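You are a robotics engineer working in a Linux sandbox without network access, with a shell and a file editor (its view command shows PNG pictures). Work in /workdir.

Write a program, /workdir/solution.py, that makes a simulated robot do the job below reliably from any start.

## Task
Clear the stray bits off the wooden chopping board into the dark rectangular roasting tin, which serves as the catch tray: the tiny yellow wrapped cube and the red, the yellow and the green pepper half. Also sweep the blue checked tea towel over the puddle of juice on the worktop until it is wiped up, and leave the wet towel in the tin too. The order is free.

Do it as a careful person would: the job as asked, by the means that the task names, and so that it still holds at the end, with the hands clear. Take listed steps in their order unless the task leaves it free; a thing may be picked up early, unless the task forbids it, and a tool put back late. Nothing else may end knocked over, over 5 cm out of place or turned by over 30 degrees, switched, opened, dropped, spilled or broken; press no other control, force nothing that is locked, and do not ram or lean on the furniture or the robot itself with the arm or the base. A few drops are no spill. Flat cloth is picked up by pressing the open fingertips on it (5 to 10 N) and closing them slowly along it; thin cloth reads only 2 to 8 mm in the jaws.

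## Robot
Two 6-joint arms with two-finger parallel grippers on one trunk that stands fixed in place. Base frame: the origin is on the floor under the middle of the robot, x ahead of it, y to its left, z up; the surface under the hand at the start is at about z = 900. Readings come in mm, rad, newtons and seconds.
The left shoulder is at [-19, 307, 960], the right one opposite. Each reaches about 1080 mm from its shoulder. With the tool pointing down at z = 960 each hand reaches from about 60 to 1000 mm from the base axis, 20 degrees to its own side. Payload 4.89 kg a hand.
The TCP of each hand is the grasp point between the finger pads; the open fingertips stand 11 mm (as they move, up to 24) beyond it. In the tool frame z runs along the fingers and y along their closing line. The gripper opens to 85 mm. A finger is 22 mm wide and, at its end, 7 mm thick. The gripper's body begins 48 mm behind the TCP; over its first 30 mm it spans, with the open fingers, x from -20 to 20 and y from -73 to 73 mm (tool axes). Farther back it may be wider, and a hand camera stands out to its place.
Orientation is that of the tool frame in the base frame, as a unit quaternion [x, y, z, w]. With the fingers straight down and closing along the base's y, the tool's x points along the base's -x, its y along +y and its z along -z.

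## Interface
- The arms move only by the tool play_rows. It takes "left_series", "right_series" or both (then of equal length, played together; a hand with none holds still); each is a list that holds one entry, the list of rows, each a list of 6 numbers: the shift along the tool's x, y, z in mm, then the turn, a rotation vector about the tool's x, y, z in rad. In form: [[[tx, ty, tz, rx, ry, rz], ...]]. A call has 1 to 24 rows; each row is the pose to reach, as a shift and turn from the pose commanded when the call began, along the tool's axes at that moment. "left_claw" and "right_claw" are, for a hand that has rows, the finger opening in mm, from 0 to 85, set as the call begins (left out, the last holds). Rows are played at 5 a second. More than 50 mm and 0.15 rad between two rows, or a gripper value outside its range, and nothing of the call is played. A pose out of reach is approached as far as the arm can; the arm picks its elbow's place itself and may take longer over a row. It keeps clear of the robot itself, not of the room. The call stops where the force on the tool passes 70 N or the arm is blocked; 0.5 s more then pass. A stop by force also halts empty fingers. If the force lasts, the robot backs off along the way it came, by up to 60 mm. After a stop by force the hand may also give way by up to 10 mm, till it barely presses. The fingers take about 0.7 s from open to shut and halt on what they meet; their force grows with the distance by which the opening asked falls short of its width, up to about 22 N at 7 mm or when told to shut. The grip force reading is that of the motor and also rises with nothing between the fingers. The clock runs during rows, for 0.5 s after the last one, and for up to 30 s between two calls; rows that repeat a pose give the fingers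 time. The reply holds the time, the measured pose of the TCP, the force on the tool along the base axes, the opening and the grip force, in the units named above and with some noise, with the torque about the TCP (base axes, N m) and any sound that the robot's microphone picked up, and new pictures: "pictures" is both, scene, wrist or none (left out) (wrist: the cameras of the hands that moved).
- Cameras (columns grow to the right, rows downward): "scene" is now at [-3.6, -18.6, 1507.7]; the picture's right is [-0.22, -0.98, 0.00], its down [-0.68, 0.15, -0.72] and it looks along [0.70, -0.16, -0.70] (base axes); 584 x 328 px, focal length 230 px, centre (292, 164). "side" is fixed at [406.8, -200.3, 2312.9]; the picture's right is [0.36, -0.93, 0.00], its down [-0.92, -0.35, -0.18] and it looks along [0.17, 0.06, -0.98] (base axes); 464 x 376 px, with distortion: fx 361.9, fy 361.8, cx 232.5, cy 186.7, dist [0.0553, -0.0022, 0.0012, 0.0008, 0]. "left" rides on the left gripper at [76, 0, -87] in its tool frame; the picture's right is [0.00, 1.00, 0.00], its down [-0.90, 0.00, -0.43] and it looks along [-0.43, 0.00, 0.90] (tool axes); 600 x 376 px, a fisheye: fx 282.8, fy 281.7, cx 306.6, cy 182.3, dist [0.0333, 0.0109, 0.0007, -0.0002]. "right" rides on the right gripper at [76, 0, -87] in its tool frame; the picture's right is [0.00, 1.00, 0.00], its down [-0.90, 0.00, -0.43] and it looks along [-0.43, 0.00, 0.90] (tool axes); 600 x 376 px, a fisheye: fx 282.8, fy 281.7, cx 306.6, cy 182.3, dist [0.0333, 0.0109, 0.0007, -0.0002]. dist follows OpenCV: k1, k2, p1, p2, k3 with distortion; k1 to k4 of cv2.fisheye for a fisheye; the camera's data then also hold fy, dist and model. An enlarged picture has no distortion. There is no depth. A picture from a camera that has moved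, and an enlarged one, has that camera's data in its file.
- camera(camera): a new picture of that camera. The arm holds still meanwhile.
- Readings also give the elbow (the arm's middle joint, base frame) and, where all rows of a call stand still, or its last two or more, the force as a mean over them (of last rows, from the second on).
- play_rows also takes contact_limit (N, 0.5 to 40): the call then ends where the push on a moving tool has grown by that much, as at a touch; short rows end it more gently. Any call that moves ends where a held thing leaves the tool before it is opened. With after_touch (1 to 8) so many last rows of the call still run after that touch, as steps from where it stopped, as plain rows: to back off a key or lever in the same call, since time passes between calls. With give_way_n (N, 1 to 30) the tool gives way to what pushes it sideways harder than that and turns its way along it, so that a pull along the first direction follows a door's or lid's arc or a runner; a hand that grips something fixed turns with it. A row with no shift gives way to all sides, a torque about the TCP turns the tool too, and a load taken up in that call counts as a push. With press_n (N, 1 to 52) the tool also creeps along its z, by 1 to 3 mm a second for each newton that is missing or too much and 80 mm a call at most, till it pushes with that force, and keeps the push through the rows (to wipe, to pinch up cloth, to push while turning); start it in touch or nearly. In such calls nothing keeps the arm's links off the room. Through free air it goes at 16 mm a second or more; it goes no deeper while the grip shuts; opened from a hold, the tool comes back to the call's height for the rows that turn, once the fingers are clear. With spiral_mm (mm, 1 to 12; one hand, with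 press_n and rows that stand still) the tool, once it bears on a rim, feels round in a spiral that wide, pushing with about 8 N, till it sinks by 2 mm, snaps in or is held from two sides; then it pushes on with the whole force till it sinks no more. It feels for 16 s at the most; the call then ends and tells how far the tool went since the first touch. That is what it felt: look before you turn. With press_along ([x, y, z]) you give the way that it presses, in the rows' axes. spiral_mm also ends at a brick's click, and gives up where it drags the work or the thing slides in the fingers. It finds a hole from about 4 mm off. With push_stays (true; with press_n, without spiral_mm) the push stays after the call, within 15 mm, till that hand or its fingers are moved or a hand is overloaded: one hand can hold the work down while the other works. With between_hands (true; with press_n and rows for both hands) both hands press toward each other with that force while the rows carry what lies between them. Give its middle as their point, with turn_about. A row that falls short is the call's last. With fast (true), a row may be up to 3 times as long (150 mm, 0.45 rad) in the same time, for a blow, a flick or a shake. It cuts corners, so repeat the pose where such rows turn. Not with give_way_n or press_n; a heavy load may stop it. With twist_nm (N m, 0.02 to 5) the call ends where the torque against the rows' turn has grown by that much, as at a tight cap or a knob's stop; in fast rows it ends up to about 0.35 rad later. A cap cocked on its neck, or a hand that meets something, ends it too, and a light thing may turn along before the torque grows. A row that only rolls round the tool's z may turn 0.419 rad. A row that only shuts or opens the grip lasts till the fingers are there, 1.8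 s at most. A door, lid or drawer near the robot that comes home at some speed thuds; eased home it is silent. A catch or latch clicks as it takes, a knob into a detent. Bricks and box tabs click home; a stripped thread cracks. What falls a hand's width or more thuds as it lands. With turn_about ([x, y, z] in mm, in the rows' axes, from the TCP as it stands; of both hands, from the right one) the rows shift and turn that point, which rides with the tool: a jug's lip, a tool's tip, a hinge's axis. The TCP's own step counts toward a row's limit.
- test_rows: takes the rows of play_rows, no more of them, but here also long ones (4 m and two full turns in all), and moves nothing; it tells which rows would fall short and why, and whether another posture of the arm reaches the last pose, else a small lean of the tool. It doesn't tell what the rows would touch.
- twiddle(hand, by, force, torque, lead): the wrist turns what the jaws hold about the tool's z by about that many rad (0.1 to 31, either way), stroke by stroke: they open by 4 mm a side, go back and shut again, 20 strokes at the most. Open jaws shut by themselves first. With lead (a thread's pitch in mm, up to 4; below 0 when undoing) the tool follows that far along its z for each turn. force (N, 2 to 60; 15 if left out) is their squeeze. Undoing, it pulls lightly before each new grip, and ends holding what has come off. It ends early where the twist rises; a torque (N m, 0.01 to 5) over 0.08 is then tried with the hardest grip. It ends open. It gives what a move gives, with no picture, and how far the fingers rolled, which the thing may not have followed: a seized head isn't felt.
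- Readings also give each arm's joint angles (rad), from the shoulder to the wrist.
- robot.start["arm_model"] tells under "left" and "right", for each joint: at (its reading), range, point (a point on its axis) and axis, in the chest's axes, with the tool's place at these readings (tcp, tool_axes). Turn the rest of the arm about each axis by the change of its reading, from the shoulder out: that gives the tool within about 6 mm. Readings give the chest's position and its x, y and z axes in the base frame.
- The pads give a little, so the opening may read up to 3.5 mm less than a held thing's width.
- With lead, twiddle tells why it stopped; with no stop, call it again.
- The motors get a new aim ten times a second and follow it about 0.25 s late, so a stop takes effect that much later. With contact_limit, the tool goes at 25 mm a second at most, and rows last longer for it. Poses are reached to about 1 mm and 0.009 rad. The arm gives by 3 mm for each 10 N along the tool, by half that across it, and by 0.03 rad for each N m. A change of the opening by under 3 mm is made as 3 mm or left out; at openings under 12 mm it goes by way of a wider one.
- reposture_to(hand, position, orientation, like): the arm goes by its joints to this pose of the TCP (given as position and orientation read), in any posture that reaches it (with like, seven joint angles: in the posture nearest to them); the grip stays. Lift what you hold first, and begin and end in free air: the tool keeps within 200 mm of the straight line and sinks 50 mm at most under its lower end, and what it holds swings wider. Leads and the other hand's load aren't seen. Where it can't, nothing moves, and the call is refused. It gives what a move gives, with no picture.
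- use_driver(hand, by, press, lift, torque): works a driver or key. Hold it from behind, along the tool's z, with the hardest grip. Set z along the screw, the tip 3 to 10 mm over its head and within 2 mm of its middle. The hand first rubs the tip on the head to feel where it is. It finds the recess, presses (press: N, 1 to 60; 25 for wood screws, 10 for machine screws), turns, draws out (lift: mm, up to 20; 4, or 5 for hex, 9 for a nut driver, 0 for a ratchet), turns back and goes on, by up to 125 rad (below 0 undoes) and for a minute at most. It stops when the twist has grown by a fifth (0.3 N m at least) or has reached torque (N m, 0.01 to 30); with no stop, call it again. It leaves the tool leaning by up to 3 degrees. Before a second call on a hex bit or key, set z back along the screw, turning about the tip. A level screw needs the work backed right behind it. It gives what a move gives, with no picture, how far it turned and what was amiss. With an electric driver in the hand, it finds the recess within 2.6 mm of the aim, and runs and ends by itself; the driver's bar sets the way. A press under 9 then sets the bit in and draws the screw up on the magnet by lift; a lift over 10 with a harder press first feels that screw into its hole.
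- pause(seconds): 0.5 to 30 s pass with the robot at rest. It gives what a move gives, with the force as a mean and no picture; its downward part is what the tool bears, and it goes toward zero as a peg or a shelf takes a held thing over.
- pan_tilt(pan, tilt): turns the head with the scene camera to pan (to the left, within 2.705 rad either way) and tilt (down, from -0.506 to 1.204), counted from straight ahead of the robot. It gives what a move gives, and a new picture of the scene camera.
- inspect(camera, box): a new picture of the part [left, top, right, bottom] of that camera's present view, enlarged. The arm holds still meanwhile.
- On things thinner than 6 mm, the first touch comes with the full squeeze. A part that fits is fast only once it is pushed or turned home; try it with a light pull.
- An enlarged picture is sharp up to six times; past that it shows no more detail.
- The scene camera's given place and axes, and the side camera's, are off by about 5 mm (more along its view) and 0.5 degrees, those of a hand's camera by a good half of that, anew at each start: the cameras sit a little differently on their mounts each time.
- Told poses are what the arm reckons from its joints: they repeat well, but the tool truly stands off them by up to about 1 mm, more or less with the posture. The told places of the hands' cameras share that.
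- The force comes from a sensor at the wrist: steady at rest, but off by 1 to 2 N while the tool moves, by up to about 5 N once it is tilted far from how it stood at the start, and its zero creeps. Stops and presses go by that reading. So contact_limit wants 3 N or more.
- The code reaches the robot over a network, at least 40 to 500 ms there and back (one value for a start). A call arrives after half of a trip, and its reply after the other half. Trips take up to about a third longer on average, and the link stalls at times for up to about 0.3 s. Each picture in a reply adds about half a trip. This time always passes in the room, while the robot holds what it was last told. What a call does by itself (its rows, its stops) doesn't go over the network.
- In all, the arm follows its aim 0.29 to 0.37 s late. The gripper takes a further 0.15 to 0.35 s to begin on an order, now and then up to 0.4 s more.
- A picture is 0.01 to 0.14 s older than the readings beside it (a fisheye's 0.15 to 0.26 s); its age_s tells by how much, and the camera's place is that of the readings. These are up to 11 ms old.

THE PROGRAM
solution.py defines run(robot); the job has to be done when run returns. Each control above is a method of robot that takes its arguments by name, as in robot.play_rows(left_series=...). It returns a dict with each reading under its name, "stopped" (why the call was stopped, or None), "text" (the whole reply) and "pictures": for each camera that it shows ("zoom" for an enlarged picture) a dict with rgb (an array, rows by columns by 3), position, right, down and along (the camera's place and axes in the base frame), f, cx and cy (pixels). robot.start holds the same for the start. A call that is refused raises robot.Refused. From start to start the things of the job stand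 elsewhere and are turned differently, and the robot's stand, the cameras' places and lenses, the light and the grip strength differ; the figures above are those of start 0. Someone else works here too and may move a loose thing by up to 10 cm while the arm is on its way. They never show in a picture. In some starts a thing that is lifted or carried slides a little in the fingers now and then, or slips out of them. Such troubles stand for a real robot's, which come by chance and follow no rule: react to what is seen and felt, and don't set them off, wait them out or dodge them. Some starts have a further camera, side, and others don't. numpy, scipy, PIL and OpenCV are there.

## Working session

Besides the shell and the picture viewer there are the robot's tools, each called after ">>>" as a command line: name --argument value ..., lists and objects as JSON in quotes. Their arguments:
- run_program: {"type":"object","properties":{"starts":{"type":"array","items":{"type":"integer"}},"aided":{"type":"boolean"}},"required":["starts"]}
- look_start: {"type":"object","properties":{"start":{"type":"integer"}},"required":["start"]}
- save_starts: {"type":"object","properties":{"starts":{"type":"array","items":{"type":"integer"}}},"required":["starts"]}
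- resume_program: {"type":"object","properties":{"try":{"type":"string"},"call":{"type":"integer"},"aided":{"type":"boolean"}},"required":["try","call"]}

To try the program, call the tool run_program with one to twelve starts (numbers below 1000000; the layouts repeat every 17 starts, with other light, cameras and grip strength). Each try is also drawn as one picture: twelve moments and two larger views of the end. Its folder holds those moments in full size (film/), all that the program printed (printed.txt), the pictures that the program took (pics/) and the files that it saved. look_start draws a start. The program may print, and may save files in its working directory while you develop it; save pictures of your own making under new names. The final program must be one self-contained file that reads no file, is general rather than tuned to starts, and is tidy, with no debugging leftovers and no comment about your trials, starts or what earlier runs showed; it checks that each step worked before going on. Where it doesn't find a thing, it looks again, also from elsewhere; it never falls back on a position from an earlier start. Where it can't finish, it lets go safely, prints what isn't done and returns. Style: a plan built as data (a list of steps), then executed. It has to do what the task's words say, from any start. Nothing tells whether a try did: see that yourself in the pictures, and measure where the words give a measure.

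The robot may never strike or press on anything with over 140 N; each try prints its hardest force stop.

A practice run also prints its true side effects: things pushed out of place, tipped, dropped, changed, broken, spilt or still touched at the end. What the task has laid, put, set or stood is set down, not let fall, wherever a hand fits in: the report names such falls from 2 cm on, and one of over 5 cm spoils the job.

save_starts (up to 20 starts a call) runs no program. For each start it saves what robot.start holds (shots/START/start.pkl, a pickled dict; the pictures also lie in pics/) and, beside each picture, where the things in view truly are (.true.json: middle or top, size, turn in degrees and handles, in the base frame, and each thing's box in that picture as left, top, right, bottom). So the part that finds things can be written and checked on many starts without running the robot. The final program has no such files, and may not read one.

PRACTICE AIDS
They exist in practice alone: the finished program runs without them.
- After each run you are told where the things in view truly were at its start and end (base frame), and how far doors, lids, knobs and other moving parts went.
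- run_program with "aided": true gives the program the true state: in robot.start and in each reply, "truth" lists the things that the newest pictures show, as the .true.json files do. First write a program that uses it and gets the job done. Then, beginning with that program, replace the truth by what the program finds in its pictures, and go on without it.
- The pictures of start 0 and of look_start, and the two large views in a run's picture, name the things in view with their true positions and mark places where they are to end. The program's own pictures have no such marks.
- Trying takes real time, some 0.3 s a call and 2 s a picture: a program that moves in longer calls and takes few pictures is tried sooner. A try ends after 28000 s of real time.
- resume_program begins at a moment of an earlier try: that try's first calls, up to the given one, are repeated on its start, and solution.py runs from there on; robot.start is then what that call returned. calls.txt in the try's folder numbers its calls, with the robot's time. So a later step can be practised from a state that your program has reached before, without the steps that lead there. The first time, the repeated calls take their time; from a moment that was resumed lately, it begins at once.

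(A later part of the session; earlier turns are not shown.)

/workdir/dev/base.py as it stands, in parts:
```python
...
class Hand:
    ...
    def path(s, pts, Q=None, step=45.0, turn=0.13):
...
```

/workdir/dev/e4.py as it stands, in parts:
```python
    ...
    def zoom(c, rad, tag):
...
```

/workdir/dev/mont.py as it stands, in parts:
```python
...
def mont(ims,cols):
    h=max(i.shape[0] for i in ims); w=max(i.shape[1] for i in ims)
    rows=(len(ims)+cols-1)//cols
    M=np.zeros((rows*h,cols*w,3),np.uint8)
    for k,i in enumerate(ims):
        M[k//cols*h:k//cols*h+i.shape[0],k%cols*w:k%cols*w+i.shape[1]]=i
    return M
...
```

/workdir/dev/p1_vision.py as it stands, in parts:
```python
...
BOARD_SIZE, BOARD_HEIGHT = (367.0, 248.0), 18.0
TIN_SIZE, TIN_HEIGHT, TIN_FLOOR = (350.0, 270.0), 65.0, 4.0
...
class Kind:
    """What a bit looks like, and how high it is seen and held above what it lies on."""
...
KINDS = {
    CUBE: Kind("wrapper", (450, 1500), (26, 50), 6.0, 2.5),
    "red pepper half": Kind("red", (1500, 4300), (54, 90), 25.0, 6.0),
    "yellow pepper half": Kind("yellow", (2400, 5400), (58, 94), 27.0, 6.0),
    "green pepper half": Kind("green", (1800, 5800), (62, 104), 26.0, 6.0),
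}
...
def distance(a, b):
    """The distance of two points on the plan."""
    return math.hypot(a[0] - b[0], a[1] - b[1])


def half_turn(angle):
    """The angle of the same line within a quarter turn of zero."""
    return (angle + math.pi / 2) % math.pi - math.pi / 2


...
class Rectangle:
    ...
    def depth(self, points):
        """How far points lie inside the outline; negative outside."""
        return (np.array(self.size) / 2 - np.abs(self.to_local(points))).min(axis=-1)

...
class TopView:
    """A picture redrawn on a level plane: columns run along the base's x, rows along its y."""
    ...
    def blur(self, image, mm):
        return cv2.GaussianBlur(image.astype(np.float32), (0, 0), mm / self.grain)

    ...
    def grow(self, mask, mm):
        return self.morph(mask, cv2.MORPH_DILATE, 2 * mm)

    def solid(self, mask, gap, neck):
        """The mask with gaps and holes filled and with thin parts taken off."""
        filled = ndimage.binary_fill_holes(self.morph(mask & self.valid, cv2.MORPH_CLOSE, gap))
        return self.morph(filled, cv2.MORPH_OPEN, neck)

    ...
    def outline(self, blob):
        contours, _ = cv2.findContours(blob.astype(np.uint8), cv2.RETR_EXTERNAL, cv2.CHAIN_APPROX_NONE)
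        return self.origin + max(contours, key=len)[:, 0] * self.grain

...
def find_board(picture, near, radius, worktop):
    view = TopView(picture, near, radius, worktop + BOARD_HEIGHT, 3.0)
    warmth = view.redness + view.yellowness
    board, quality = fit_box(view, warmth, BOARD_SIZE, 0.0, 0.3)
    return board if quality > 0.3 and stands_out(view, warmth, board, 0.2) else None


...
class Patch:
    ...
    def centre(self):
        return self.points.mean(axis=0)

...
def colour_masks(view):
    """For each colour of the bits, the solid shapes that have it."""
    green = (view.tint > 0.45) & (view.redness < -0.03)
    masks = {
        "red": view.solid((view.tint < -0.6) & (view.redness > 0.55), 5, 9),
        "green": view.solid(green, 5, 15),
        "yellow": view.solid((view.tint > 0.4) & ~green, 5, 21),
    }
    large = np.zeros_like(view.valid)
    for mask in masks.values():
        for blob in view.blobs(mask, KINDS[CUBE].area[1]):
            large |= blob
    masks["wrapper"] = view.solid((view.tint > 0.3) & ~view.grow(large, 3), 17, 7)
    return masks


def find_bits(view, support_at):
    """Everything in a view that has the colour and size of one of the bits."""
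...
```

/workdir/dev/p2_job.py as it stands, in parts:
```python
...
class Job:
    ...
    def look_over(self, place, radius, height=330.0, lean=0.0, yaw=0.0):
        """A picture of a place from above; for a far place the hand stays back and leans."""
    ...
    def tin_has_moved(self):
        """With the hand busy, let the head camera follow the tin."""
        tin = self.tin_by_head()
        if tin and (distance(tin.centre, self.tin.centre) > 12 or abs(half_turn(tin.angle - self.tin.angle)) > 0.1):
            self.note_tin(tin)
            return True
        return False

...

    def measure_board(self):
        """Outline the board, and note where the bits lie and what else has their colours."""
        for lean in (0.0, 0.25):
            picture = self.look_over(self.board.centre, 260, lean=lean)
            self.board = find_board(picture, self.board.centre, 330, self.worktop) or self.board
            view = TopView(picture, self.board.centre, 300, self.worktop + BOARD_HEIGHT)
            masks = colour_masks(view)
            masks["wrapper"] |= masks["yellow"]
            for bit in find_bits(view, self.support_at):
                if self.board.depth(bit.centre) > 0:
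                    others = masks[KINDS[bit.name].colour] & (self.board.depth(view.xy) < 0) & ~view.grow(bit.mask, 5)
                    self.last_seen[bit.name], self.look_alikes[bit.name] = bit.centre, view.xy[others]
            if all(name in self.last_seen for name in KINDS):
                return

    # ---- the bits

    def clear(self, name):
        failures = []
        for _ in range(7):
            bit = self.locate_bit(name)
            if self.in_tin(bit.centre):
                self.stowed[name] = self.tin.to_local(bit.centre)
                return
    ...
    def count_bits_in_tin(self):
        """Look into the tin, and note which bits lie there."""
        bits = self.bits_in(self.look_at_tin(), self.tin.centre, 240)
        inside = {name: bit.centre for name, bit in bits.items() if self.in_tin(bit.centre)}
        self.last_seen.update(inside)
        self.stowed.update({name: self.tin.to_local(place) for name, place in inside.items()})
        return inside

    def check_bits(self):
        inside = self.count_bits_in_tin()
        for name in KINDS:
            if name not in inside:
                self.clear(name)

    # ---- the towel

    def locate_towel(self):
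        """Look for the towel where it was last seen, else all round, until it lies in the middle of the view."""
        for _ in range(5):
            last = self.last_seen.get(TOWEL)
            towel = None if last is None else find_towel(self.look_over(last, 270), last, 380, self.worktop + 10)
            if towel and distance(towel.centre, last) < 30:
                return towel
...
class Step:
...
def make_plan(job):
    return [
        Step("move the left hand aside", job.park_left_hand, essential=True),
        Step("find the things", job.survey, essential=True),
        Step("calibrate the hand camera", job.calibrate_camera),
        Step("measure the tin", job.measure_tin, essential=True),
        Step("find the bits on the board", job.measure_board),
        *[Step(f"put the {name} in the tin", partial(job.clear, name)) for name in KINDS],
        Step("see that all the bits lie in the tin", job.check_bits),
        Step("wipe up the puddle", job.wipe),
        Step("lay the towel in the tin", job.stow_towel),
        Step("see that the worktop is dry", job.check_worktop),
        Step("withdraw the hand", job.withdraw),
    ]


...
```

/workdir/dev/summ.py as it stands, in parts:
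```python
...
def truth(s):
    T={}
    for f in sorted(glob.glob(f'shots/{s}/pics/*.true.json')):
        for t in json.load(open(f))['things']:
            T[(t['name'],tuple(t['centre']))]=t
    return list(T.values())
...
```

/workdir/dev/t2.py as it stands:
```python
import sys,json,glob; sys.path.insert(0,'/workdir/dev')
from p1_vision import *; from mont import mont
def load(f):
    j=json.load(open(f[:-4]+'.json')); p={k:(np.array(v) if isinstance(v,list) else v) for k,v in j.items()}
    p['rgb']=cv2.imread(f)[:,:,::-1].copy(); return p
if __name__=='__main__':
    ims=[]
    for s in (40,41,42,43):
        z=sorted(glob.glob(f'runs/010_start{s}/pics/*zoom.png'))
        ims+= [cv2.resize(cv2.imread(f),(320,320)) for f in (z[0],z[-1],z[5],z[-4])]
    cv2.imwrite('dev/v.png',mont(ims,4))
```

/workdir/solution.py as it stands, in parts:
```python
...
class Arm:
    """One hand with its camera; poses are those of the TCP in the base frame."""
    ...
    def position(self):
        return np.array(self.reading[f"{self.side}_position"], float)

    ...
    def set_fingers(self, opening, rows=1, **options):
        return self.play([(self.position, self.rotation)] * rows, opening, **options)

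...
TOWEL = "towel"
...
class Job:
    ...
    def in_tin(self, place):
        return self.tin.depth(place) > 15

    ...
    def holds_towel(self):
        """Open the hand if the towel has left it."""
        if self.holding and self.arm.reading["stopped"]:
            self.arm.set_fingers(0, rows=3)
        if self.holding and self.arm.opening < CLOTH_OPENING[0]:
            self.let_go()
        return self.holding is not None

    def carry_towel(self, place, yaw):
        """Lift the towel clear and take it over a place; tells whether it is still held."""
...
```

View /workdir/dev/v.png

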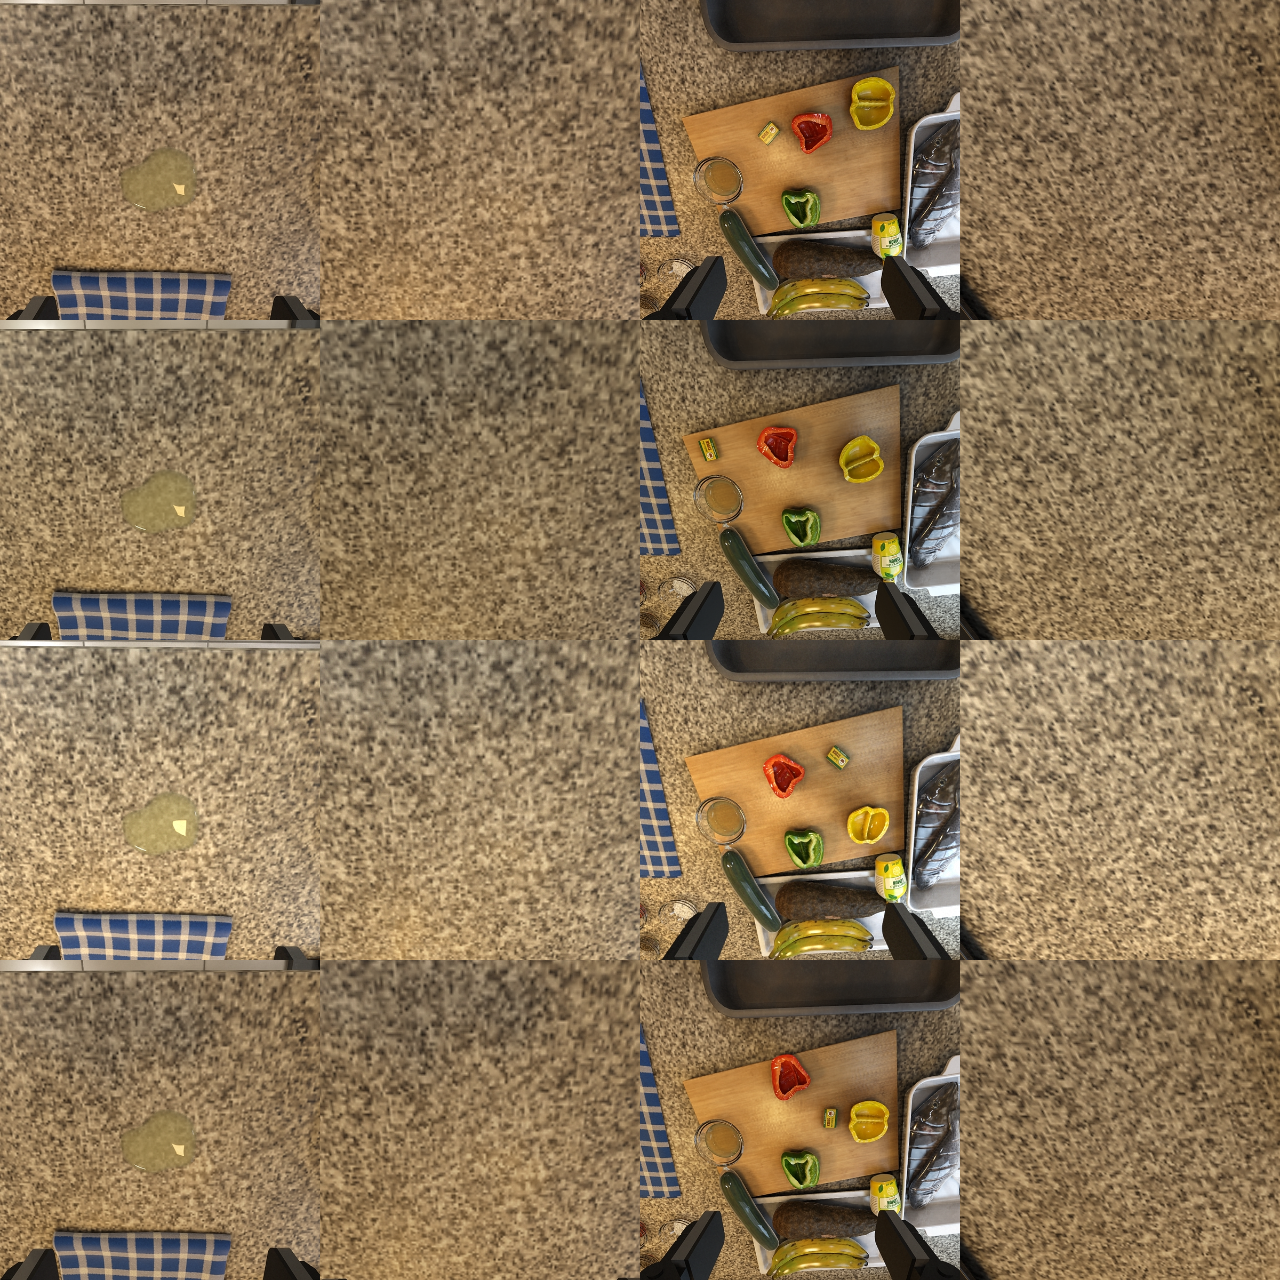

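```bash
cd /workdir && grep -h -A16 "== put the green" runs/010_start4[0-3]/trace.txt | grep -E "find_bits|plan_grasp|'claw': 6" | cut -c1-190; cat > dev/t3.py <<'EOF'
import sys,json,glob; sys.path.insert(0,'/workdir/dev')
from t2 import *
ims=[]
for run,c in (('010_start40',(767,-295)),('010_start41',(767,-295)),('010_start42',(817,-395)),('010_start43',(707,-345)),('007_start1',(777,-240)),('007_start8',(817,-395))):
    z=[load(f) for f in sorted(glob.glob(f'runs/{run}/pics/*zoom.png'))]
    z=[p for p in z if distance(p['position'],c)<120]
    for p in (z[-2],z[-1]):
        v=TopView(p,c,125,918)
        m=colour_masks(v)
        im=v.rgb[:,:,::-1].astype(np.uint8).copy()
        raw=np.zeros_like(im); g=(v.tint>0.45)&(v.redness<-0.03); raw[g]=(0,200,0); raw[(v.tint>0.4)&~g]=(0,255,255)
        for k,col in (('green',(255,0,255)),('yellow',(255,255,0))):
            cs,_=cv2.findContours(m[k].astype(np.uint8),cv2.RETR_EXTERNAL,cv2.CHAIN_APPROX_NONE); cv2.drawContours(raw,cs,-1,col,1)
        ims+=[im,raw]
        near=(np.linalg.norm(v.xy-c,axis=2)<60)&(v.tint>0.4)
        print(run,'green redness pct',np.percentile(v.redness[near],[10,25,50,75,90]).round(2),'view median',np.median(v.redness[v.valid]).round(2))
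cv2.imwrite('dev/v.png',mont(ims,4))
EOF
python3 dev/t3.py
```

```text
   # find_bits -> [green pepper half@[771.0, -296.0] a4279] 
   # plan_grasp -> Grasp([766.9, -294.9], yaw 18, w 69.1, z 941.3, cost 26) 
   # find_bits -> [green pepper half@[773.0, -295.0] a4716] 
   # plan_grasp -> Grasp([764.8, -295.5], yaw 21, w 72.1, z 940.6, cost 33) 
87 t 191.8 [764.8, -295.5, 941.4] yaw 21 F [-0.1, 0.2, 0.4] op 70.0 g 0.0 {'claw': 69.5}  
88 t 193.7 [764.8, -295.5, 941.6] yaw 21 F [0.1, 0.0, 1.1] op 66.8 g 2.2 {'claw': 66.4}  
89 t 195.9 [764.7, -295.7, 942.0] yaw 21 F [0.6, 0.0, 2.7] op 65.6 g 6.3 {'claw': 63.3}  
   # find_bits -> [green pepper half@[771.0, -296.0] a4253] 
   # plan_grasp -> Grasp([770.9, -294.6], yaw 15, w 68.5, z 941.7, cost 25) 
   # find_bits -> [green pepper half@[772.0, -296.0] a4571] 
   # plan_grasp -> Grasp([767.6, -295.5], yaw 18, w 70.3, z 941.2, cost 27) 
86 t 201.2 [768.2, -295.2, 941.2] yaw 18 F [-0.5, -0.3, 0.2] op 70.0 g 0.0 {'claw': 69.5}  
87 t 203.0 [768.2, -295.2, 941.3] yaw 18 F [-0.3, -0.1, 0.6] op 67.3 g 0.9 {'claw': 66.4}  
88 t 204.7 [768.0, -295.2, 941.9] yaw 18 F [-0.2, -0.2, 2.2] op 65.6 g 5.6 {'claw': 63.3}  
   # find_bits -> [green pepper half@[822.0, -396.0] a4414] 
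   # plan_grasp -> Grasp([817.4, -395.0], yaw 21, w 69.0, z 942.7, cost 26) 
   # find_bits -> [green pepper half@[823.0, -395.0] a4700] 
   # plan_grasp -> Grasp([814.6, -395.2], yaw 21, w 71.4, z 942.1, cost 30) 
104 t 235.8 [815.0, -395.7, 941.7] yaw 21 F [-1.2, -1.2, -0.2] op 70.3 g 0.0 {'claw': 69.5}  
105 t 237.6 [815.0, -395.7, 941.9] yaw 21 F [-1.0, -1.2, 0.2] op 67.3 g 2.0 {'claw': 66.4}  
106 t 239.0 [815.0, -395.8, 942.4] yaw 21 F [-1.1, -1.2, 0.7] op 65.9 g 5.8 {'claw': 63.3}  
   # find_bits -> [green pepper half@[709.0, -345.0] a4051] 
   # plan_grasp -> Grasp([711.5, -344.9], yaw -81, w 68.9, z 941.5, cost 23) 
   # find_bits -> [green pepper half@[709.0, -347.0] a4205] 
   # plan_grasp -> Grasp([712.2, -346.7], yaw -81, w 69.1, z 941.4, cost 25) 
94 t 190.0 [712.0, -346.6, 942.5] yaw -81 F [0.1, -0.3, 3.7] op 71.1 g 5.2 {'claw': 69.5}  
010_start40 green redness pct [-0.37 -0.23 -0.13 -0.03  0.04] view median 0.27
010_start40 green redness pct [-0.41 -0.27 -0.17 -0.05  0.03] view median 0.24
010_start41 green redness pct [-0.42 -0.26 -0.17 -0.06  0.01] view median 0.25
010_start41 green redness pct [-0.48 -0.32 -0.2  -0.08 -0.  ] view median 0.22
010_start42 green redness pct [-0.44 -0.28 -0.18 -0.06  0.02] view median 0.25
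010_start42 green redness pct [-0.44 -0.3  -0.19 -0.07  0.01] view median 0.22
010_start43 green redness pct [-0.34 -0.2  -0.1  -0.01  0.05] view median 0.3
010_start43 green redness pct [-0.51 -0.33 -0.18 -0.06  0.03] view median 0.29
007_start1 green redness pct [-0.46 -0.36 -0.25 -0.14 -0.09] view median 0.19
007_start1 green redness pct [-0.51 -0.4  -0.3  -0.19 -0.12] view median 0.16
007_start8 green redness pct [-0.36 -0.2  -0.11 -0.01  0.05] view median 0.29
007_start8 green redness pct [-0.42 -0.28 -0.17 -0.04  0.04] view median 0.26
```

View /workdir/dev/v.png

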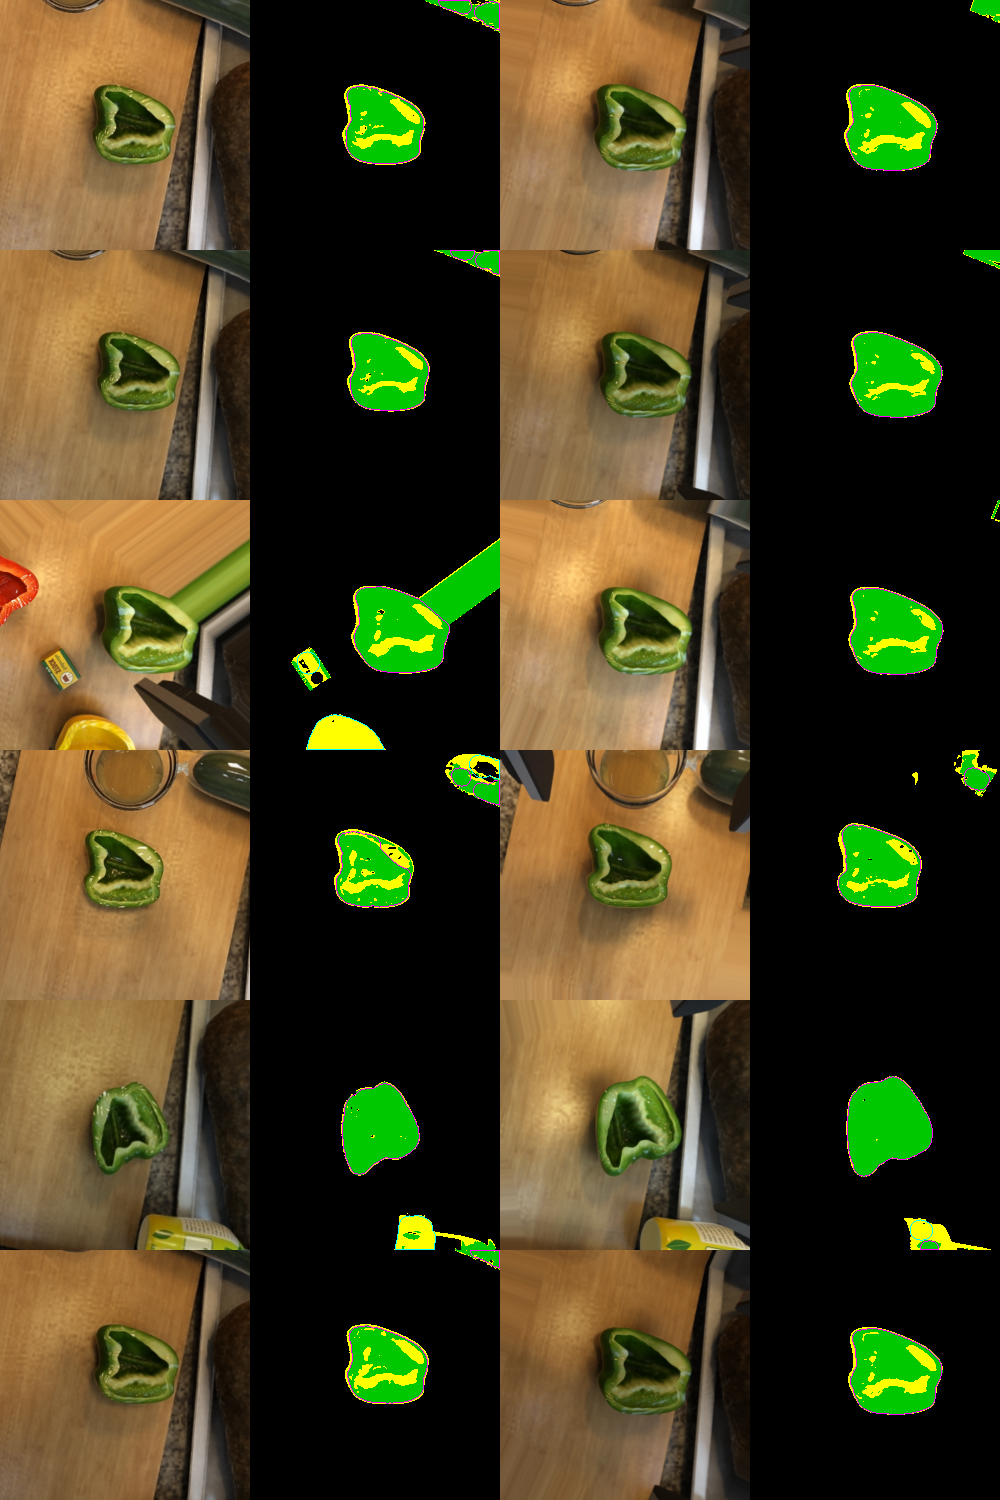

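```bash
cd /workdir && cat dev/summ.py | head -30; cat > dev/t4.py <<'EOF'
import sys,json,glob,pickle; sys.path.insert(0,'/workdir/dev')
from t2 import *
from summ import truth
for s in range(37):
    st=pickle.load(open(f'shots/{s}/start.pkl','rb')); T=truth(s); p=st['pictures']['right']; out=[]
    for n in ('green pepper half','yellow pepper half','red pepper half'):
        if n not in T: continue
        c=np.array(T[n]['centre'][:2]); v=TopView(p,c,120,940)
        near=(np.linalg.norm(v.xy-c,axis=2)<34)&v.valid
        if n[0]!='r': near&=(v.tint>0.4)
        if near.sum()<300: out.append(n[0]+' -'); continue
        out.append(n[0]+' '+str(np.percentile(v.redness[near],[10,50,90]).round(2))+' tint %.2f'%np.median(v.tint[near]))
    print(s,' | '.join(out))
EOF
python3 dev/t4.py 2>&1 | tail -40
```

```text
import pickle,json,glob,sys
import numpy as np
def truth(s):
    T={}
    for f in sorted(glob.glob(f'shots/{s}/pics/*.true.json')):
        for t in json.load(open(f))['things']:
            T[(t['name'],tuple(t['centre']))]=t
    return list(T.values())
if __name__=='__main__':
  for s in range(17):
    d=pickle.load(open(f'shots/{s}/start.pkl','rb'))
    print('==',s,d['left_position'],d['right_position'],d['left_orientation'],d['right_orientation'],d['head pan, tilt'],list(d['pictures']),d['chest position'])
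    for t in sorted(truth(s),key=lambda t:t['name']):
        if t['name']=='spring onion': continue
        print('   ',t['name'],t['centre'],t.get('size'),t.get('yaw'),t.get('tilt'),t.get('foot_top_z'),t.get('corners',''),t.get('top_z',''))
0 
1 
2 
3 
4 
5 
6 
7 
8 
9 
10 
11 
12 
13 
14 
15 
16 
17 
18 
19 
20 
21 
22 
23 
24 
25 
26 
27 
28 
29 
30 
31 
32 
33 
34 
35 
36 
```

```bash
cd /workdir && sed -i 's/T=truth(s);/T={t["name"]:t for t in truth(s)};/' dev/t4.py && python3 dev/t4.py 2>&1 | tail -40
```

```text
0 g [-0.35 -0.15  0.  ] tint 1.32 | y [0.16 0.31 0.4 ] tint 1.14 | r [0.56 0.96 1.66] tint -1.10
1 g [-0.4 -0.2 -0.1] tint 1.17 | y [0.11 0.24 0.32] tint 1.37 | r [0.55 0.92 1.53] tint -1.14
2 g [-0.26 -0.09  0.03] tint 1.23 | y [0.19 0.32 0.4 ] tint 1.32 | r [0.42 0.92 1.69] tint -1.03
3 g [-0.29 -0.11  0.04] tint 1.38 | y [0.21 0.34 0.42] tint 1.23 | r [0.59 1.   1.67] tint -1.12
4 g [-0.28 -0.12  0.03] tint 1.29 | y - | r [0.63 0.95 1.49] tint -1.09
5 g [-0.28 -0.09  0.06] tint 1.39 | y [0.21 0.32 0.41] tint 0.93 | r [0.49 1.   1.81] tint -1.03
6 g [-0.38 -0.2  -0.02] tint 1.38 | y [0.16 0.3  0.38] tint 1.19 | r [0.59 0.98 1.77] tint -1.41
7 g - | y [0.2  0.35 0.44] tint 1.12 | r [0.58 0.95 1.72] tint -1.25
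8 g [-0.4  -0.17  0.03] tint 1.43 | y [0.22 0.37 0.43] tint 1.20 | r [0.31 0.91 1.88] tint -1.16
9 g [-0.28 -0.11  0.02] tint 1.14 | y [0.21 0.36 0.43] tint 1.06 | r [0.43 1.01 1.71] tint -1.23
10 g [-0.23 -0.05  0.14] tint 1.15 | y [0.2  0.37 0.46] tint 1.12 | r [0.46 0.92 1.7 ] tint -1.20
11 g [-0.32 -0.13  0.04] tint 1.31 | y [0.18 0.34 0.43] tint 0.78 | r [0.58 1.01 1.73] tint -1.24
12 g [-0.23 -0.08  0.06] tint 0.94 | y [0.19 0.35 0.43] tint 0.97 | r [0.59 0.96 1.65] tint -1.21
13 g [-0.21 -0.07  0.05] tint 1.24 | y [0.21 0.34 0.41] tint 1.07 | r [0.55 0.97 1.58] tint -1.20
14 g [-0.23 -0.1  -0.02] tint 1.16 | y [0.23 0.35 0.42] tint 1.40 | r [0.56 1.   1.61] tint -1.26
15 g [-0.26 -0.1   0.05] tint 1.41 | y [0.22 0.36 0.43] tint 1.22 | r [0.63 1.06 1.76] tint -1.24
16 g [-0.25 -0.09  0.04] tint 1.26 | y [0.23 0.34 0.39] tint 1.08 | r [0.63 0.93 1.56] tint -1.05
17 g [-0.38 -0.19 -0.02] tint 1.43 | y [0.15 0.24 0.33] tint 0.97 | r [0.37 0.93 1.58] tint -1.15
18 g [-0.2  -0.06  0.02] tint 1.13 | y [0.23 0.39 0.45] tint 1.19 | r [0.66 1.1  1.74] tint -1.22
19 g [-0.25 -0.07  0.04] tint 1.24 | y [0.2  0.34 0.41] tint 1.28 | r [0.41 0.95 1.75] tint -1.09
20 g [-0.05  0.01  0.17] tint 1.12 | y [0.24 0.38 0.46] tint 1.17 | r [0.51 1.06 1.72] tint -1.29
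21 g [-0.3  -0.15  0.02] tint 1.28 | y [0.17 0.29 0.38] tint 0.92 | r [0.51 0.91 1.47] tint -1.07
22 g [-0.3  -0.1   0.06] tint 1.40 | y [0.21 0.35 0.42] tint 1.09 | r [0.4  0.95 1.76] tint -1.00
23 g [-0.25 -0.09  0.08] tint 1.42 | y [0.22 0.36 0.43] tint 1.24 | r [0.62 1.01 1.81] tint -1.20
24 g [-0.32 -0.12  0.02] tint 1.30 | y [0.2  0.32 0.38] tint 1.05 | r [0.61 0.99 1.57] tint -1.16
25 g [-0.3  -0.11  0.03] tint 1.38 | y [0.2  0.34 0.43] tint 1.18 | r [0.4  1.02 1.86] tint -1.26
26 g [-0.32 -0.12  0.06] tint 1.53 | y [0.22 0.38 0.45] tint 1.20 | r [0.59 1.04 1.8 ] tint -1.16
27 g [-0.33 -0.16  0.01] tint 1.34 | y [0.14 0.25 0.38] tint 0.74 | r [0.51 0.88 1.61] tint -1.06
28 g [-0.31 -0.13  0.04] tint 1.40 | y [0.2  0.34 0.41] tint 1.12 | r [0.63 1.03 1.58] tint -1.14
29 g [-0.23 -0.1   0.06] tint 1.08 | y [0.2  0.38 0.44] tint 1.14 | r [0.58 1.03 1.85] tint -1.36
30 g [-0.29 -0.14  0.04] tint 1.31 | y [0.18 0.34 0.42] tint 0.82 | r [0.25 0.89 1.56] tint -1.17
31 g [-0.19 -0.13  0.08] tint 1.13 | y [0.2  0.34 0.4 ] tint 1.19 | r [0.46 0.96 1.87] tint -1.32
32 g [-0.29 -0.12  0.02] tint 1.26 | y [0.16 0.22 0.35] tint 0.74 | r [0.54 0.95 1.64] tint -1.19
33 g [-0.36 -0.17  0.01] tint 1.33 | y [0.17 0.33 0.4 ] tint 1.33 | r [0.29 0.91 1.69] tint -1.19
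34 g - | y [0.19 0.36 0.45] tint 1.10 | r [0.37 1.   1.77] tint -1.25
35 g [-0.2  -0.08 -0.02] tint 1.08 | y [0.22 0.32 0.4 ] tint 1.23 | r [0.7  0.97 1.46] tint -1.05
36 g [-0.21 -0.08  0.06] tint 1.15 | y [0.21 0.34 0.43] tint 1.27 | r [0.46 0.96 1.77] tint -1.18
```

```bash
cd /workdir && grep -E "==|find_bits" runs/010_start43/trace.txt | cut -c1-220 | head -24; python3 - <<'EOF'
s = open('dev/p1_vision.py').read()
old = s[s.index('    green = (view.tint > 0.45) & (view.redness < -0.03)\n'):s.index('    large = np.zeros_like(view.valid)')]
new = '''    vivid = view.tint > 0.4
    mostly_green = view.blur(vivid & (view.redness < 0.1), 6) > 0.5 * view.blur(vivid, 6)
    masks = {
        "red": view.solid((view.tint < -0.6) & (view.redness > 0.55), 5, 9),
        "green": view.solid((view.tint > 0.55) & mostly_green, 5, 15),
        "yellow": view.solid(vivid & ~mostly_green, 5, 21),
    }
'''
s = s.replace(old, new)
open('dev/p1_vision.py','w').write(s)
EOF
cat > dev/t5.py <<'EOF'
import sys,json,glob; sys.path.insert(0,'/workdir/dev')
from t2 import *
for run in sys.argv[1:]:
    off=np.array([46,-99.]) if run.endswith(('t8','t42')) else np.zeros(2)
    board=Rectangle(np.array([698,-300.])+off,np.radians(102),BOARD_SIZE); tin=Rectangle(np.array([392,-251.])+off,np.radians(91),TIN_SIZE)
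    sup=lambda p: 904 if tin.depth(p)>0 else 918 if board.depth(p)>0 else 900
    print('##',run)
    for f in sorted(glob.glob(f'runs/{run}/pics/*zoom.png'))[4:]:
        p=load(f); H,W=p['rgb'].shape[:2]
        d=p['along']+p['right']*(W/2-p['cx'])/p['f']+p['down']*(H/2-p['cy'])/p['f']; c=p['position']+d*(918-p['position'][2])/d[2]
        if c[1]<-560+off[1]: continue
        v=TopView(p,c,260 if p['position'][2]>1200 else 130,918)
        print(f[-12:-9],int(p['position'][2]),[(b.name[0]+b.name[7],b.centre.round().astype(int).tolist(),round(cv2.contourArea(b.outline.astype(np.float32)))) for b in find_bits(v,sup)])
EOF
python3 dev/t5.py 010_start43 010_start42 007_start1 | tr -d "'" | cut -c1-200
```

```text
== move the left hand aside
== find the things
== calibrate the hand camera
== measure the tin
== find the bits on the board
   # find_bits -> [yellow cube@[676.0, -244.0] a804, red pepper half@[608.0, -319.0] a3039, yellow pepper half@[678.0, -180.0] a4149, green pepper half@[771.0, -296.0] a4292] 
== put the yellow cube in the tin
   # find_bits -> [yellow cube@[676.0, -244.0] a784, red pepper half@[608.0, -319.0] a2995, yellow pepper half@[679.0, -179.0] a4069, green pepper half@[771.0, -297.0] a4315] 
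   # find_bits -> [yellow cube@[676.0, -245.0] a849, yellow pepper half@[679.0, -180.0] a4013] 
   # find_bits -> [yellow cube@[435.0, -339.0] a874] 
== put the red pepper half in the tin
   # find_bits -> [yellow cube@[435.0, -340.0] a855, red pepper half@[608.0, -318.0] a3020, yellow pepper half@[677.0, -180.0] a4029, green pepper half@[708.0, -359.0] a2351] 
   # find_bits -> [red pepper half@[609.0, -318.0] a3012] 
   # find_bits -> [yellow cube@[435.0, -339.0] a858, red pepper half@[342.0, -348.0] a3164] 
== put the yellow pepper half in the tin
   # find_bits -> [yellow pepper half@[709.0, -346.0] a4570, yellow pepper half@[679.0, -179.0] a4110, green pepper half@[707.0, -345.0] a3673] 
   # find_bits -> [yellow pepper half@[679.0, -180.0] a3992] 
   # find_bits -> [yellow cube@[862.0, -95.0] a492, yellow pepper half@[709.0, -346.0] a4563, yellow pepper half@[698.0, -173.0] a4112, green pepper half@[707.0, -345.0] a3662] 
   # find_bits -> [yellow pepper half@[699.0, -173.0] a3958] 
   # find_bits -> [yellow cube@[436.0, -339.0] a845, red pepper half@[342.0, -348.0] a3151, yellow pepper half@[430.0, -168.0] a4160] 
== put the green pepper half in the tin
   # find_bits -> [green pepper half@[709.0, -345.0] a4051] 
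   # find_bits -> [green pepper half@[709.0, -347.0] a4205] 
   # find_bits -> [yellow cube@[435.0, -338.0] a860, red pepper half@[342.0, -348.0] a3152, yellow pepper half@[430.0, -168.0] a4153, green pepper half@[337.0, -173.0] a4598] 
## 010_start43
016 1337 []
020 1337 [(yc, [670, -244], 780), (rp, [603, -319], 3018), (yp, [673, -181], 4087), (ge, [764, -297], 4569)]
023 1338 [(yc, [671, -245], 768), (rp, [603, -319], 2976), (yp, [673, -180], 4007), (ge, [764, -298], 4571)]
025 1132 [(yc, [676, -239], 842), (yp, [680, -175], 3947)]
046 1337 [(yc, [429, -339], 856)]
048 1337 [(yc, [430, -340], 846), (rp, [603, -319], 2990), (yp, [671, -181], 3961), (ge, [702, -346], 4558)]
051 1132 [(rp, [604, -318], 2941)]
071 1337 [(yc, [429, -339], 848), (rp, [336, -348], 3137)]
073 1336 [(yp, [674, -180], 4070), (ge, [703, -347], 4484)]
076 1133 [(yp, [674, -180], 3909)]
088 1337 [(yc, [921, -106], 549), (yp, [692, -173], 4067), (ge, [703, -346], 4486)]
091 1132 [(yp, [693, -174], 3889)]
108 1337 [(yc, [429, -339], 831), (rp, [336, -348], 3128), (yp, [424, -169], 4106)]
110 1336 [(yc, [909, -94], 552), (ge, [703, -346], 4306)]
113 1132 [(ge, [708, -342], 4305)]
128 1337 [(yc, [429, -339], 853), (rp, [336, -348], 3130), (yp, [424, -169], 4110), (ge, [332, -174], 4566)]
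130 1337 [(yc, [429, -339], 836), (rp, [336, -348], 3137), (yp, [424, -169], 4113), (ge, [332, -174], 4565)]
171 1337 [(yp, [425, -165], 3504), (ge, [331, -165], 3810)]
## 010_start42
017 1337 []
021 1339 [(yc, [667, -339], 805), (rp, [693, -431], 3081), (yp, [778, -281], 4225), (ge, [825, -394], 4753)]
024 1338 [(yc, [668, -340], 781), (rp, [694, -432], 3115), (yp, [778, -281], 4321), (ge, [826, -396], 5046)]
026 1133 [(yc, [665, -339], 860)]
048 1339 [(yc, [754, -356], 839), (rp, [693, -432], 3125), (yp, [778, -281], 4289), (ge, [826, -396], 5032)]
050 1134 [(yc, [751, -354], 842)]
072 1339 [(yc, [478, -437], 913)]
074 1339 [(rp, [694, -431], 3101), (yp, [778, -281], 4206), (ge, [826, -394], 4946)]
077 1135 [(rp, [696, -434], 3177)]
097 1340 [(yc, [478, -437], 885), (rp, [390, -433], 3247)]
100 1338 [(yp, [778, -281], 4174), (ge, [824, -396], 4633)]
102 1135 [(yp, [779, -286], 4287)]
121 1340 [(yc, [478, -437], 877), (rp, [390, -433], 3253), (yp, [475, -263], 4283)]
123 1324 [(ge, [824, -394], 4702)]
126 1134 [(ge, [824, -392], 4981)]
143 1338 [(yc, [479, -436], 865), (rp, [390, -433], 3221), (yp, [475, -263], 4273), (ge, [397, -264], 4717)]
145 1339 [(yc, [478, -436], 871), (rp, [389, -433], 3249), (yp, [474, -263], 4244), (ge, [397, -264], 4723)]
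188 1339 [(yp, [480, -252], 2574), (ge, [400, -247], 2225)]
## 007_start1
016 1339 []
020 1338 [(yc, [611, -164], 785), (rp, [682, -309], 3054), (yp, [679, -177], 4154), (ge, [776, -238], 4595)]
023 1338 [(yc, [612, -165], 802), (rp, [682, -308], 3210), (yp, [680, -177], 4195), (ge, [776, -238], 4917)]
025 1133 [(yc, [612, -166], 852)]
040 1338 [(yc, [436, -339], 804)]
042 1338 [(yc, [828, -133], 660), (rp, [683, -309], 3049), (yp, [678, -177], 4097), (ge, [777, -237], 4573)]
045 1133 [(rp, [683, -309], 3130)]
060 1338 [(yc, [435, -339], 803), (rp, [341, -339], 3147)]
062 1337 [(yp, [679, -177], 4181), (ge, [776, -239], 4699)]
065 1134 [(yp, [680, -179], 4052)]
079 1339 [(yc, [435, -339], 827), (rp, [341, -339], 3145), (yp, [425, -165], 4080)]
083 1336 [(yc, [918, -96], 578), (ge, [774, -238], 4461)]
085 1133 [(ge, [777, -239], 4723)]
099 1337 [(yc, [436, -339], 793), (rp, [341, -339], 3142), (yp, [425, -165], 4098), (ge, [332, -168], 4495)]
139 1337 [(yc, [434, -345], 747), (yc, [390, -309], 572)]
```

```bash
cd /workdir && python3 - <<'EOF'
s = open('dev/p1_vision.py').read()
s = s.replace('Kind("green", (1800, 5800), (62, 104), 26.0, 6.0)', 'Kind("green", (2400, 6200), (62, 110), 26.0, 6.0)')
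open('dev/p1_vision.py','w').write(s)
s = open('dev/p2_job.py').read()
old = s[s.index('    def measure_board(self):'):s.index('    # ---- the bits')]
new = '''    def look_at_board(self, lean=0.0):
        """Outline the board; gives its top view and the bits that lie on it."""
        picture = self.look_over(self.board.centre, 260, lean=lean)
        self.board = find_board(picture, self.board.centre, 330, self.worktop) or self.board
        view = TopView(picture, self.board.centre, 300, self.worktop + BOARD_HEIGHT)
        return view, [bit for bit in find_bits(view, self.support_at) if self.board.depth(bit.centre) > 0]

    def measure_board(self):
        """Note where the bits lie, and what else has their colours."""
        for lean in (0.0, 0.25):
            view, bits = self.look_at_board(lean)
            masks = colour_masks(view)
            masks["wrapper"] |= masks["yellow"]
            for bit in bits:
                others = masks[KINDS[bit.name].colour] & (self.board.depth(view.xy) < 0) & ~view.grow(bit.mask, 5)
                self.last_seen[bit.name], self.look_alikes[bit.name] = bit.centre, view.xy[others]
            if all(name in self.last_seen for name in KINDS):
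                return

'''
s = s.replace(old, new)
old = s[s.index('    def check_bits(self):'):s.index('    # ---- the towel')]
new = '''    def check_board(self):
        for bit in self.look_at_board()[1]:
            self.last_seen[bit.name] = bit.centre
            self.clear(bit.name)

    def check_tin(self):
        inside = self.count_bits_in_tin()
        for name in KINDS:
            if name not in inside:
                self.clear(name)

'''
s = s.replace(old, new)
s = s.replace('''        Step("see that all the bits lie in the tin", job.check_bits),
''', '''        Step("see that the board is clear", job.check_board),
        Step("see that all the bits lie in the tin", job.check_tin),
''')
s = s.replace("distance(tin.centre, self.tin.centre) > 12 or abs(half_turn(tin.angle - self.tin.angle)) > 0.1)", "distance(tin.centre, self.tin.centre) > 16 or abs(half_turn(tin.angle - self.tin.angle)) > 0.15)")
open('dev/p2_job.py','w').write(s)
EOF
cat > dev/e22.py <<'EOF'
def run(robot):
    r = robot.play_rows(right_series=[[[0]*6]*8], right_claw=85)
    print(r['text'][-600:], r['stopped'])
    r = robot.play_rows(right_series=[[[0,0,-k*30,0,0,0] for k in range(1,7)]])
EOF
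cp dev/e22.py solution.py
```

```text
(no output)
```

>>> resume_program --try "010_start43" --call 80

```text
start 43: the program ran to its end; ended at 163 s after 2 calls; force stops 0; side effects: none; picture: runs/011_start43/film.png
truly, at the start (base frame, mm): green pepper half middle [767.0, -295.0, 936.0], turned -148.0 degrees; roasting tin middle [390.0, -250.0, 932.0], turned -90.0 degrees; red pepper half middle [609.0, -315.0, 934.0], turned -171.0 degrees; yellow pepper half middle [681.0, -179.0, 933.0], turned -90.0 degrees; stock cube middle [677.0, -244.0, 923.0], turned -1.0 degrees; tea towel middle [690.0, -682.0, 903.0], its own corners [[853.0, -802.0, 901.0], [851.0, -797.0, 903.0], [844.0, -798.0, 904.0], [839.0, -798.0, 906.0]], 26% lying open; spring onion middle [380.0, 148.0, 904.0], turned -90.0 degrees; spring onion middle [452.0, 197.0, 904.0], turned -90.0 degrees; spring onion middle [425.0, 264.0, 905.0], turned -90.0 degrees
truly, at the end (base frame, mm): green pepper half middle [706.0, -344.0, 936.0], turned -149.0 degrees; roasting tin middle [395.0, -252.0, 932.0], turned -88.0 degrees; red pepper half middle [343.0, -345.0, 920.0], turned -169.0 degrees; yellow pepper half middle [422.0, -178.0, 919.0], turned -104.0 degrees; stock cube middle [436.0, -339.0, 909.0], turned 93.0 degrees; tea towel middle [690.0, -682.0, 903.0], its own corners [[853.0, -802.0, 901.0], [851.0, -797.0, 903.0], [844.0, -798.0, 904.0], [839.0, -798.0, 906.0]], 26% lying open; spring onion middle [425.0, 264.0, 905.0], turned -90.0 degrees; teaspoon middle [410.0, 450.0, 907.0], turned -82.0 degrees; spring onion middle [452.0, 197.0, 904.0], turned -90.0 degrees; sea bream middle [712.0, -52.0, 920.0]; spring onion middle [380.0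, 148.0, 904.0], turned -90.0 degrees; chopping board middle [698.0, -300.0, 909.0], turned -78.0 degrees; pastry brush middle [490.0, 470.0, 906.0], turned -75.0 degrees
truly, parts that move: kitchen scale tare button slides from 0 (shut) to 2 (open) mm: -0 at the start, -0 to -0 on the way, -0 at the end; right middle cupboard door turns from 0 (shut) to 108 (open) degrees: 0 at the start, 0 to 0 on the way, 0 at the end
 1.456, 1.124, 1.571, -0.044]
left_elbow: [-78.0, 406.9, 1362.1]
right_position: [427.1, -168.1, 1020.9]
right_orientation: [-0.015, 1.0, -0.002, 0.0]
right_contact_force: [0.6, -0.6, 0.4]
right_mean force: [0.45, -0.3, 0.42]
right_moment: [0.07, 0.08, 0.0]
right_opening: 85.1
right_grasp_force: 0.0
right_joint angles: [0.297, -0.113, 0.0, 1.993, 1.88, 1.574, 0.267]
right_elbow: [12.1, -427.0, 1382.0]
right joints allow a turn about the tool's z of: [2.793, -3.316]
chest position: [-0.1, 0.1, 960.0]
chest axes: [[1.0, 0.0, 0.0], [0.0, 1.0, 0.0], [0.0, 0.0, 1.0]]
head pan, tilt: [-0.586, 0.909] None
```

```bash
cd /workdir
python3 - <<'EOF'
s = open('/workdir/dev/trace.py').read()
s += '''
import pickle as _pk, os as _os
_os.makedirs("pk", exist_ok=True)
_cnt = [0]
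_seen = Arm.seen_by_hand
def _save(self, picture):
    p = _seen(self, picture); _cnt[0] += 1
    _pk.dump({**p, "hand": (p["hand"][0], p["hand"][1].as_quat(), p["hand"][2])}, open(f"pk_{_cnt[0]:03d}.pkl", "wb"))
    print(f"   (pk {_cnt[0]})", file=_LOG)
    return p
Arm.seen_by_hand = _save
'''
s = s.replace('_os.makedirs("pk", exist_ok=True)\n', '')
open('/workdir/dev/trace.py','w').write(s)
EOF
cat > dev/stress.py <<'EOF'

_traced_plan = make_plan
def make_plan(job):
    key = round(float(job.robot.start["pictures"]["right"]["f"]), 1), round(float(job.robot.start["right_position"][0]))
    kind, arg = SCEN[key]
    print("scenario", kind, arg); print("scenario", kind, arg, file=_LOG)
    plan = _traced_plan(job)
    arm, fired = job.arm, set()
    move, rub = arm.move, arm.rub
    def drop():
        fired.add(job.holding); asked = arm.asked_opening
        print("   !! DROP", job.holding, file=_LOG)
        arm.set_fingers(85 if job.holding != TOWEL else 45, rows=8); arm.set_fingers(asked, rows=5)
    def hooked_move(position, rotation=None, *a, **k):
        h = job.holding
        if h and h not in fired:
            line = np.linspace(arm.position, position, 200)
            if (kind == "bit" and h != TOWEL or kind == "carry" and h == TOWEL) and job.in_tin(position) and not job.in_tin(arm.position):
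                move(line[np.argmax(job.tin.depth(line[:, :2]) > arg)], None, 25); drop(); return False
            if kind == "lift" and h == TOWEL and position[2] > arm.position[2] + 100:
                move(arm.position + [0, 0, arg], None, 22); drop(); return False
        return move(position, rotation, *a, **k)
    def hooked_rub(place, force):
        if kind == "drag" and TOWEL not in fired:
            rub(arm.position[:2] + (place - arm.position[:2]) * arg, force); drop(); return False
        return rub(place, force)
    arm.move, arm.rub = hooked_move, hooked_rub
    if kind == "nowipe":       # first round does not wipe; the towel is carried (and with arg dropped) over the tin
        sweep = job.sweep_puddle
        def hooked_sweep():
            if "s" not in fired:
                fired.add("s")
                if arg:
                    job.carry_towel(job.tin.centre, 0.0); drop(); job.holds_towel(); return False
                return True
            return sweep()
        job.sweep_puddle = hooked_sweep
    if kind == "bit":
        return [s for s in plan if not any(w in s.title for w in ("wipe", "towel", "dry"))]
    keep = ("red",) if kind != "nowipe" else ("red", "cube")
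    return [s for s in plan if not (s.title.startswith("put the") and not any(w in s.title for w in keep)) and "bits lie" not in s.title and "board is clear" not in s.title]
EOF
cat > dev/mkstress.py <<'EOF'
import pickle,sys
scen=eval(sys.argv[1]); out={}
for s,v in scen.items():
    d=pickle.load(open(f'shots/{s}/start.pkl','rb')); k=(round(float(d['pictures']['right']['f']),1),round(float(d['right_position'][0])))
    assert k not in out; out[k]=v
open('solution.py','w').write(''.join(open(f'dev/{f}.py').read() for f in ('p1_vision','p2_job','trace'))+f'\nSCEN = {out!r}\n'+open('dev/stress.py').read())
print(out)
EOF
python3 dev/mkstress.py "{2:('bit',-55),3:('bit',-25),4:('bit',-3),5:('carry',-10),10:('carry',-110),11:('lift',120),12:('drag',0.5),13:('nowipe',0),14:('nowipe',1)}" && python3 -m py_compile solution.py
```

```text
{(282.8, 464): ('bit', -55), (282.8, 438): ('bit', -25), (282.8, 407): ('bit', -3), (282.8, 439): ('carry', -10), (282.8, 522): ('carry', -110), (282.8, 455): ('lift', 120), (282.8, 561): ('drag', 0.5), (282.8, 365): ('nowipe', 0), (282.8, 453): ('nowipe', 1)}
```

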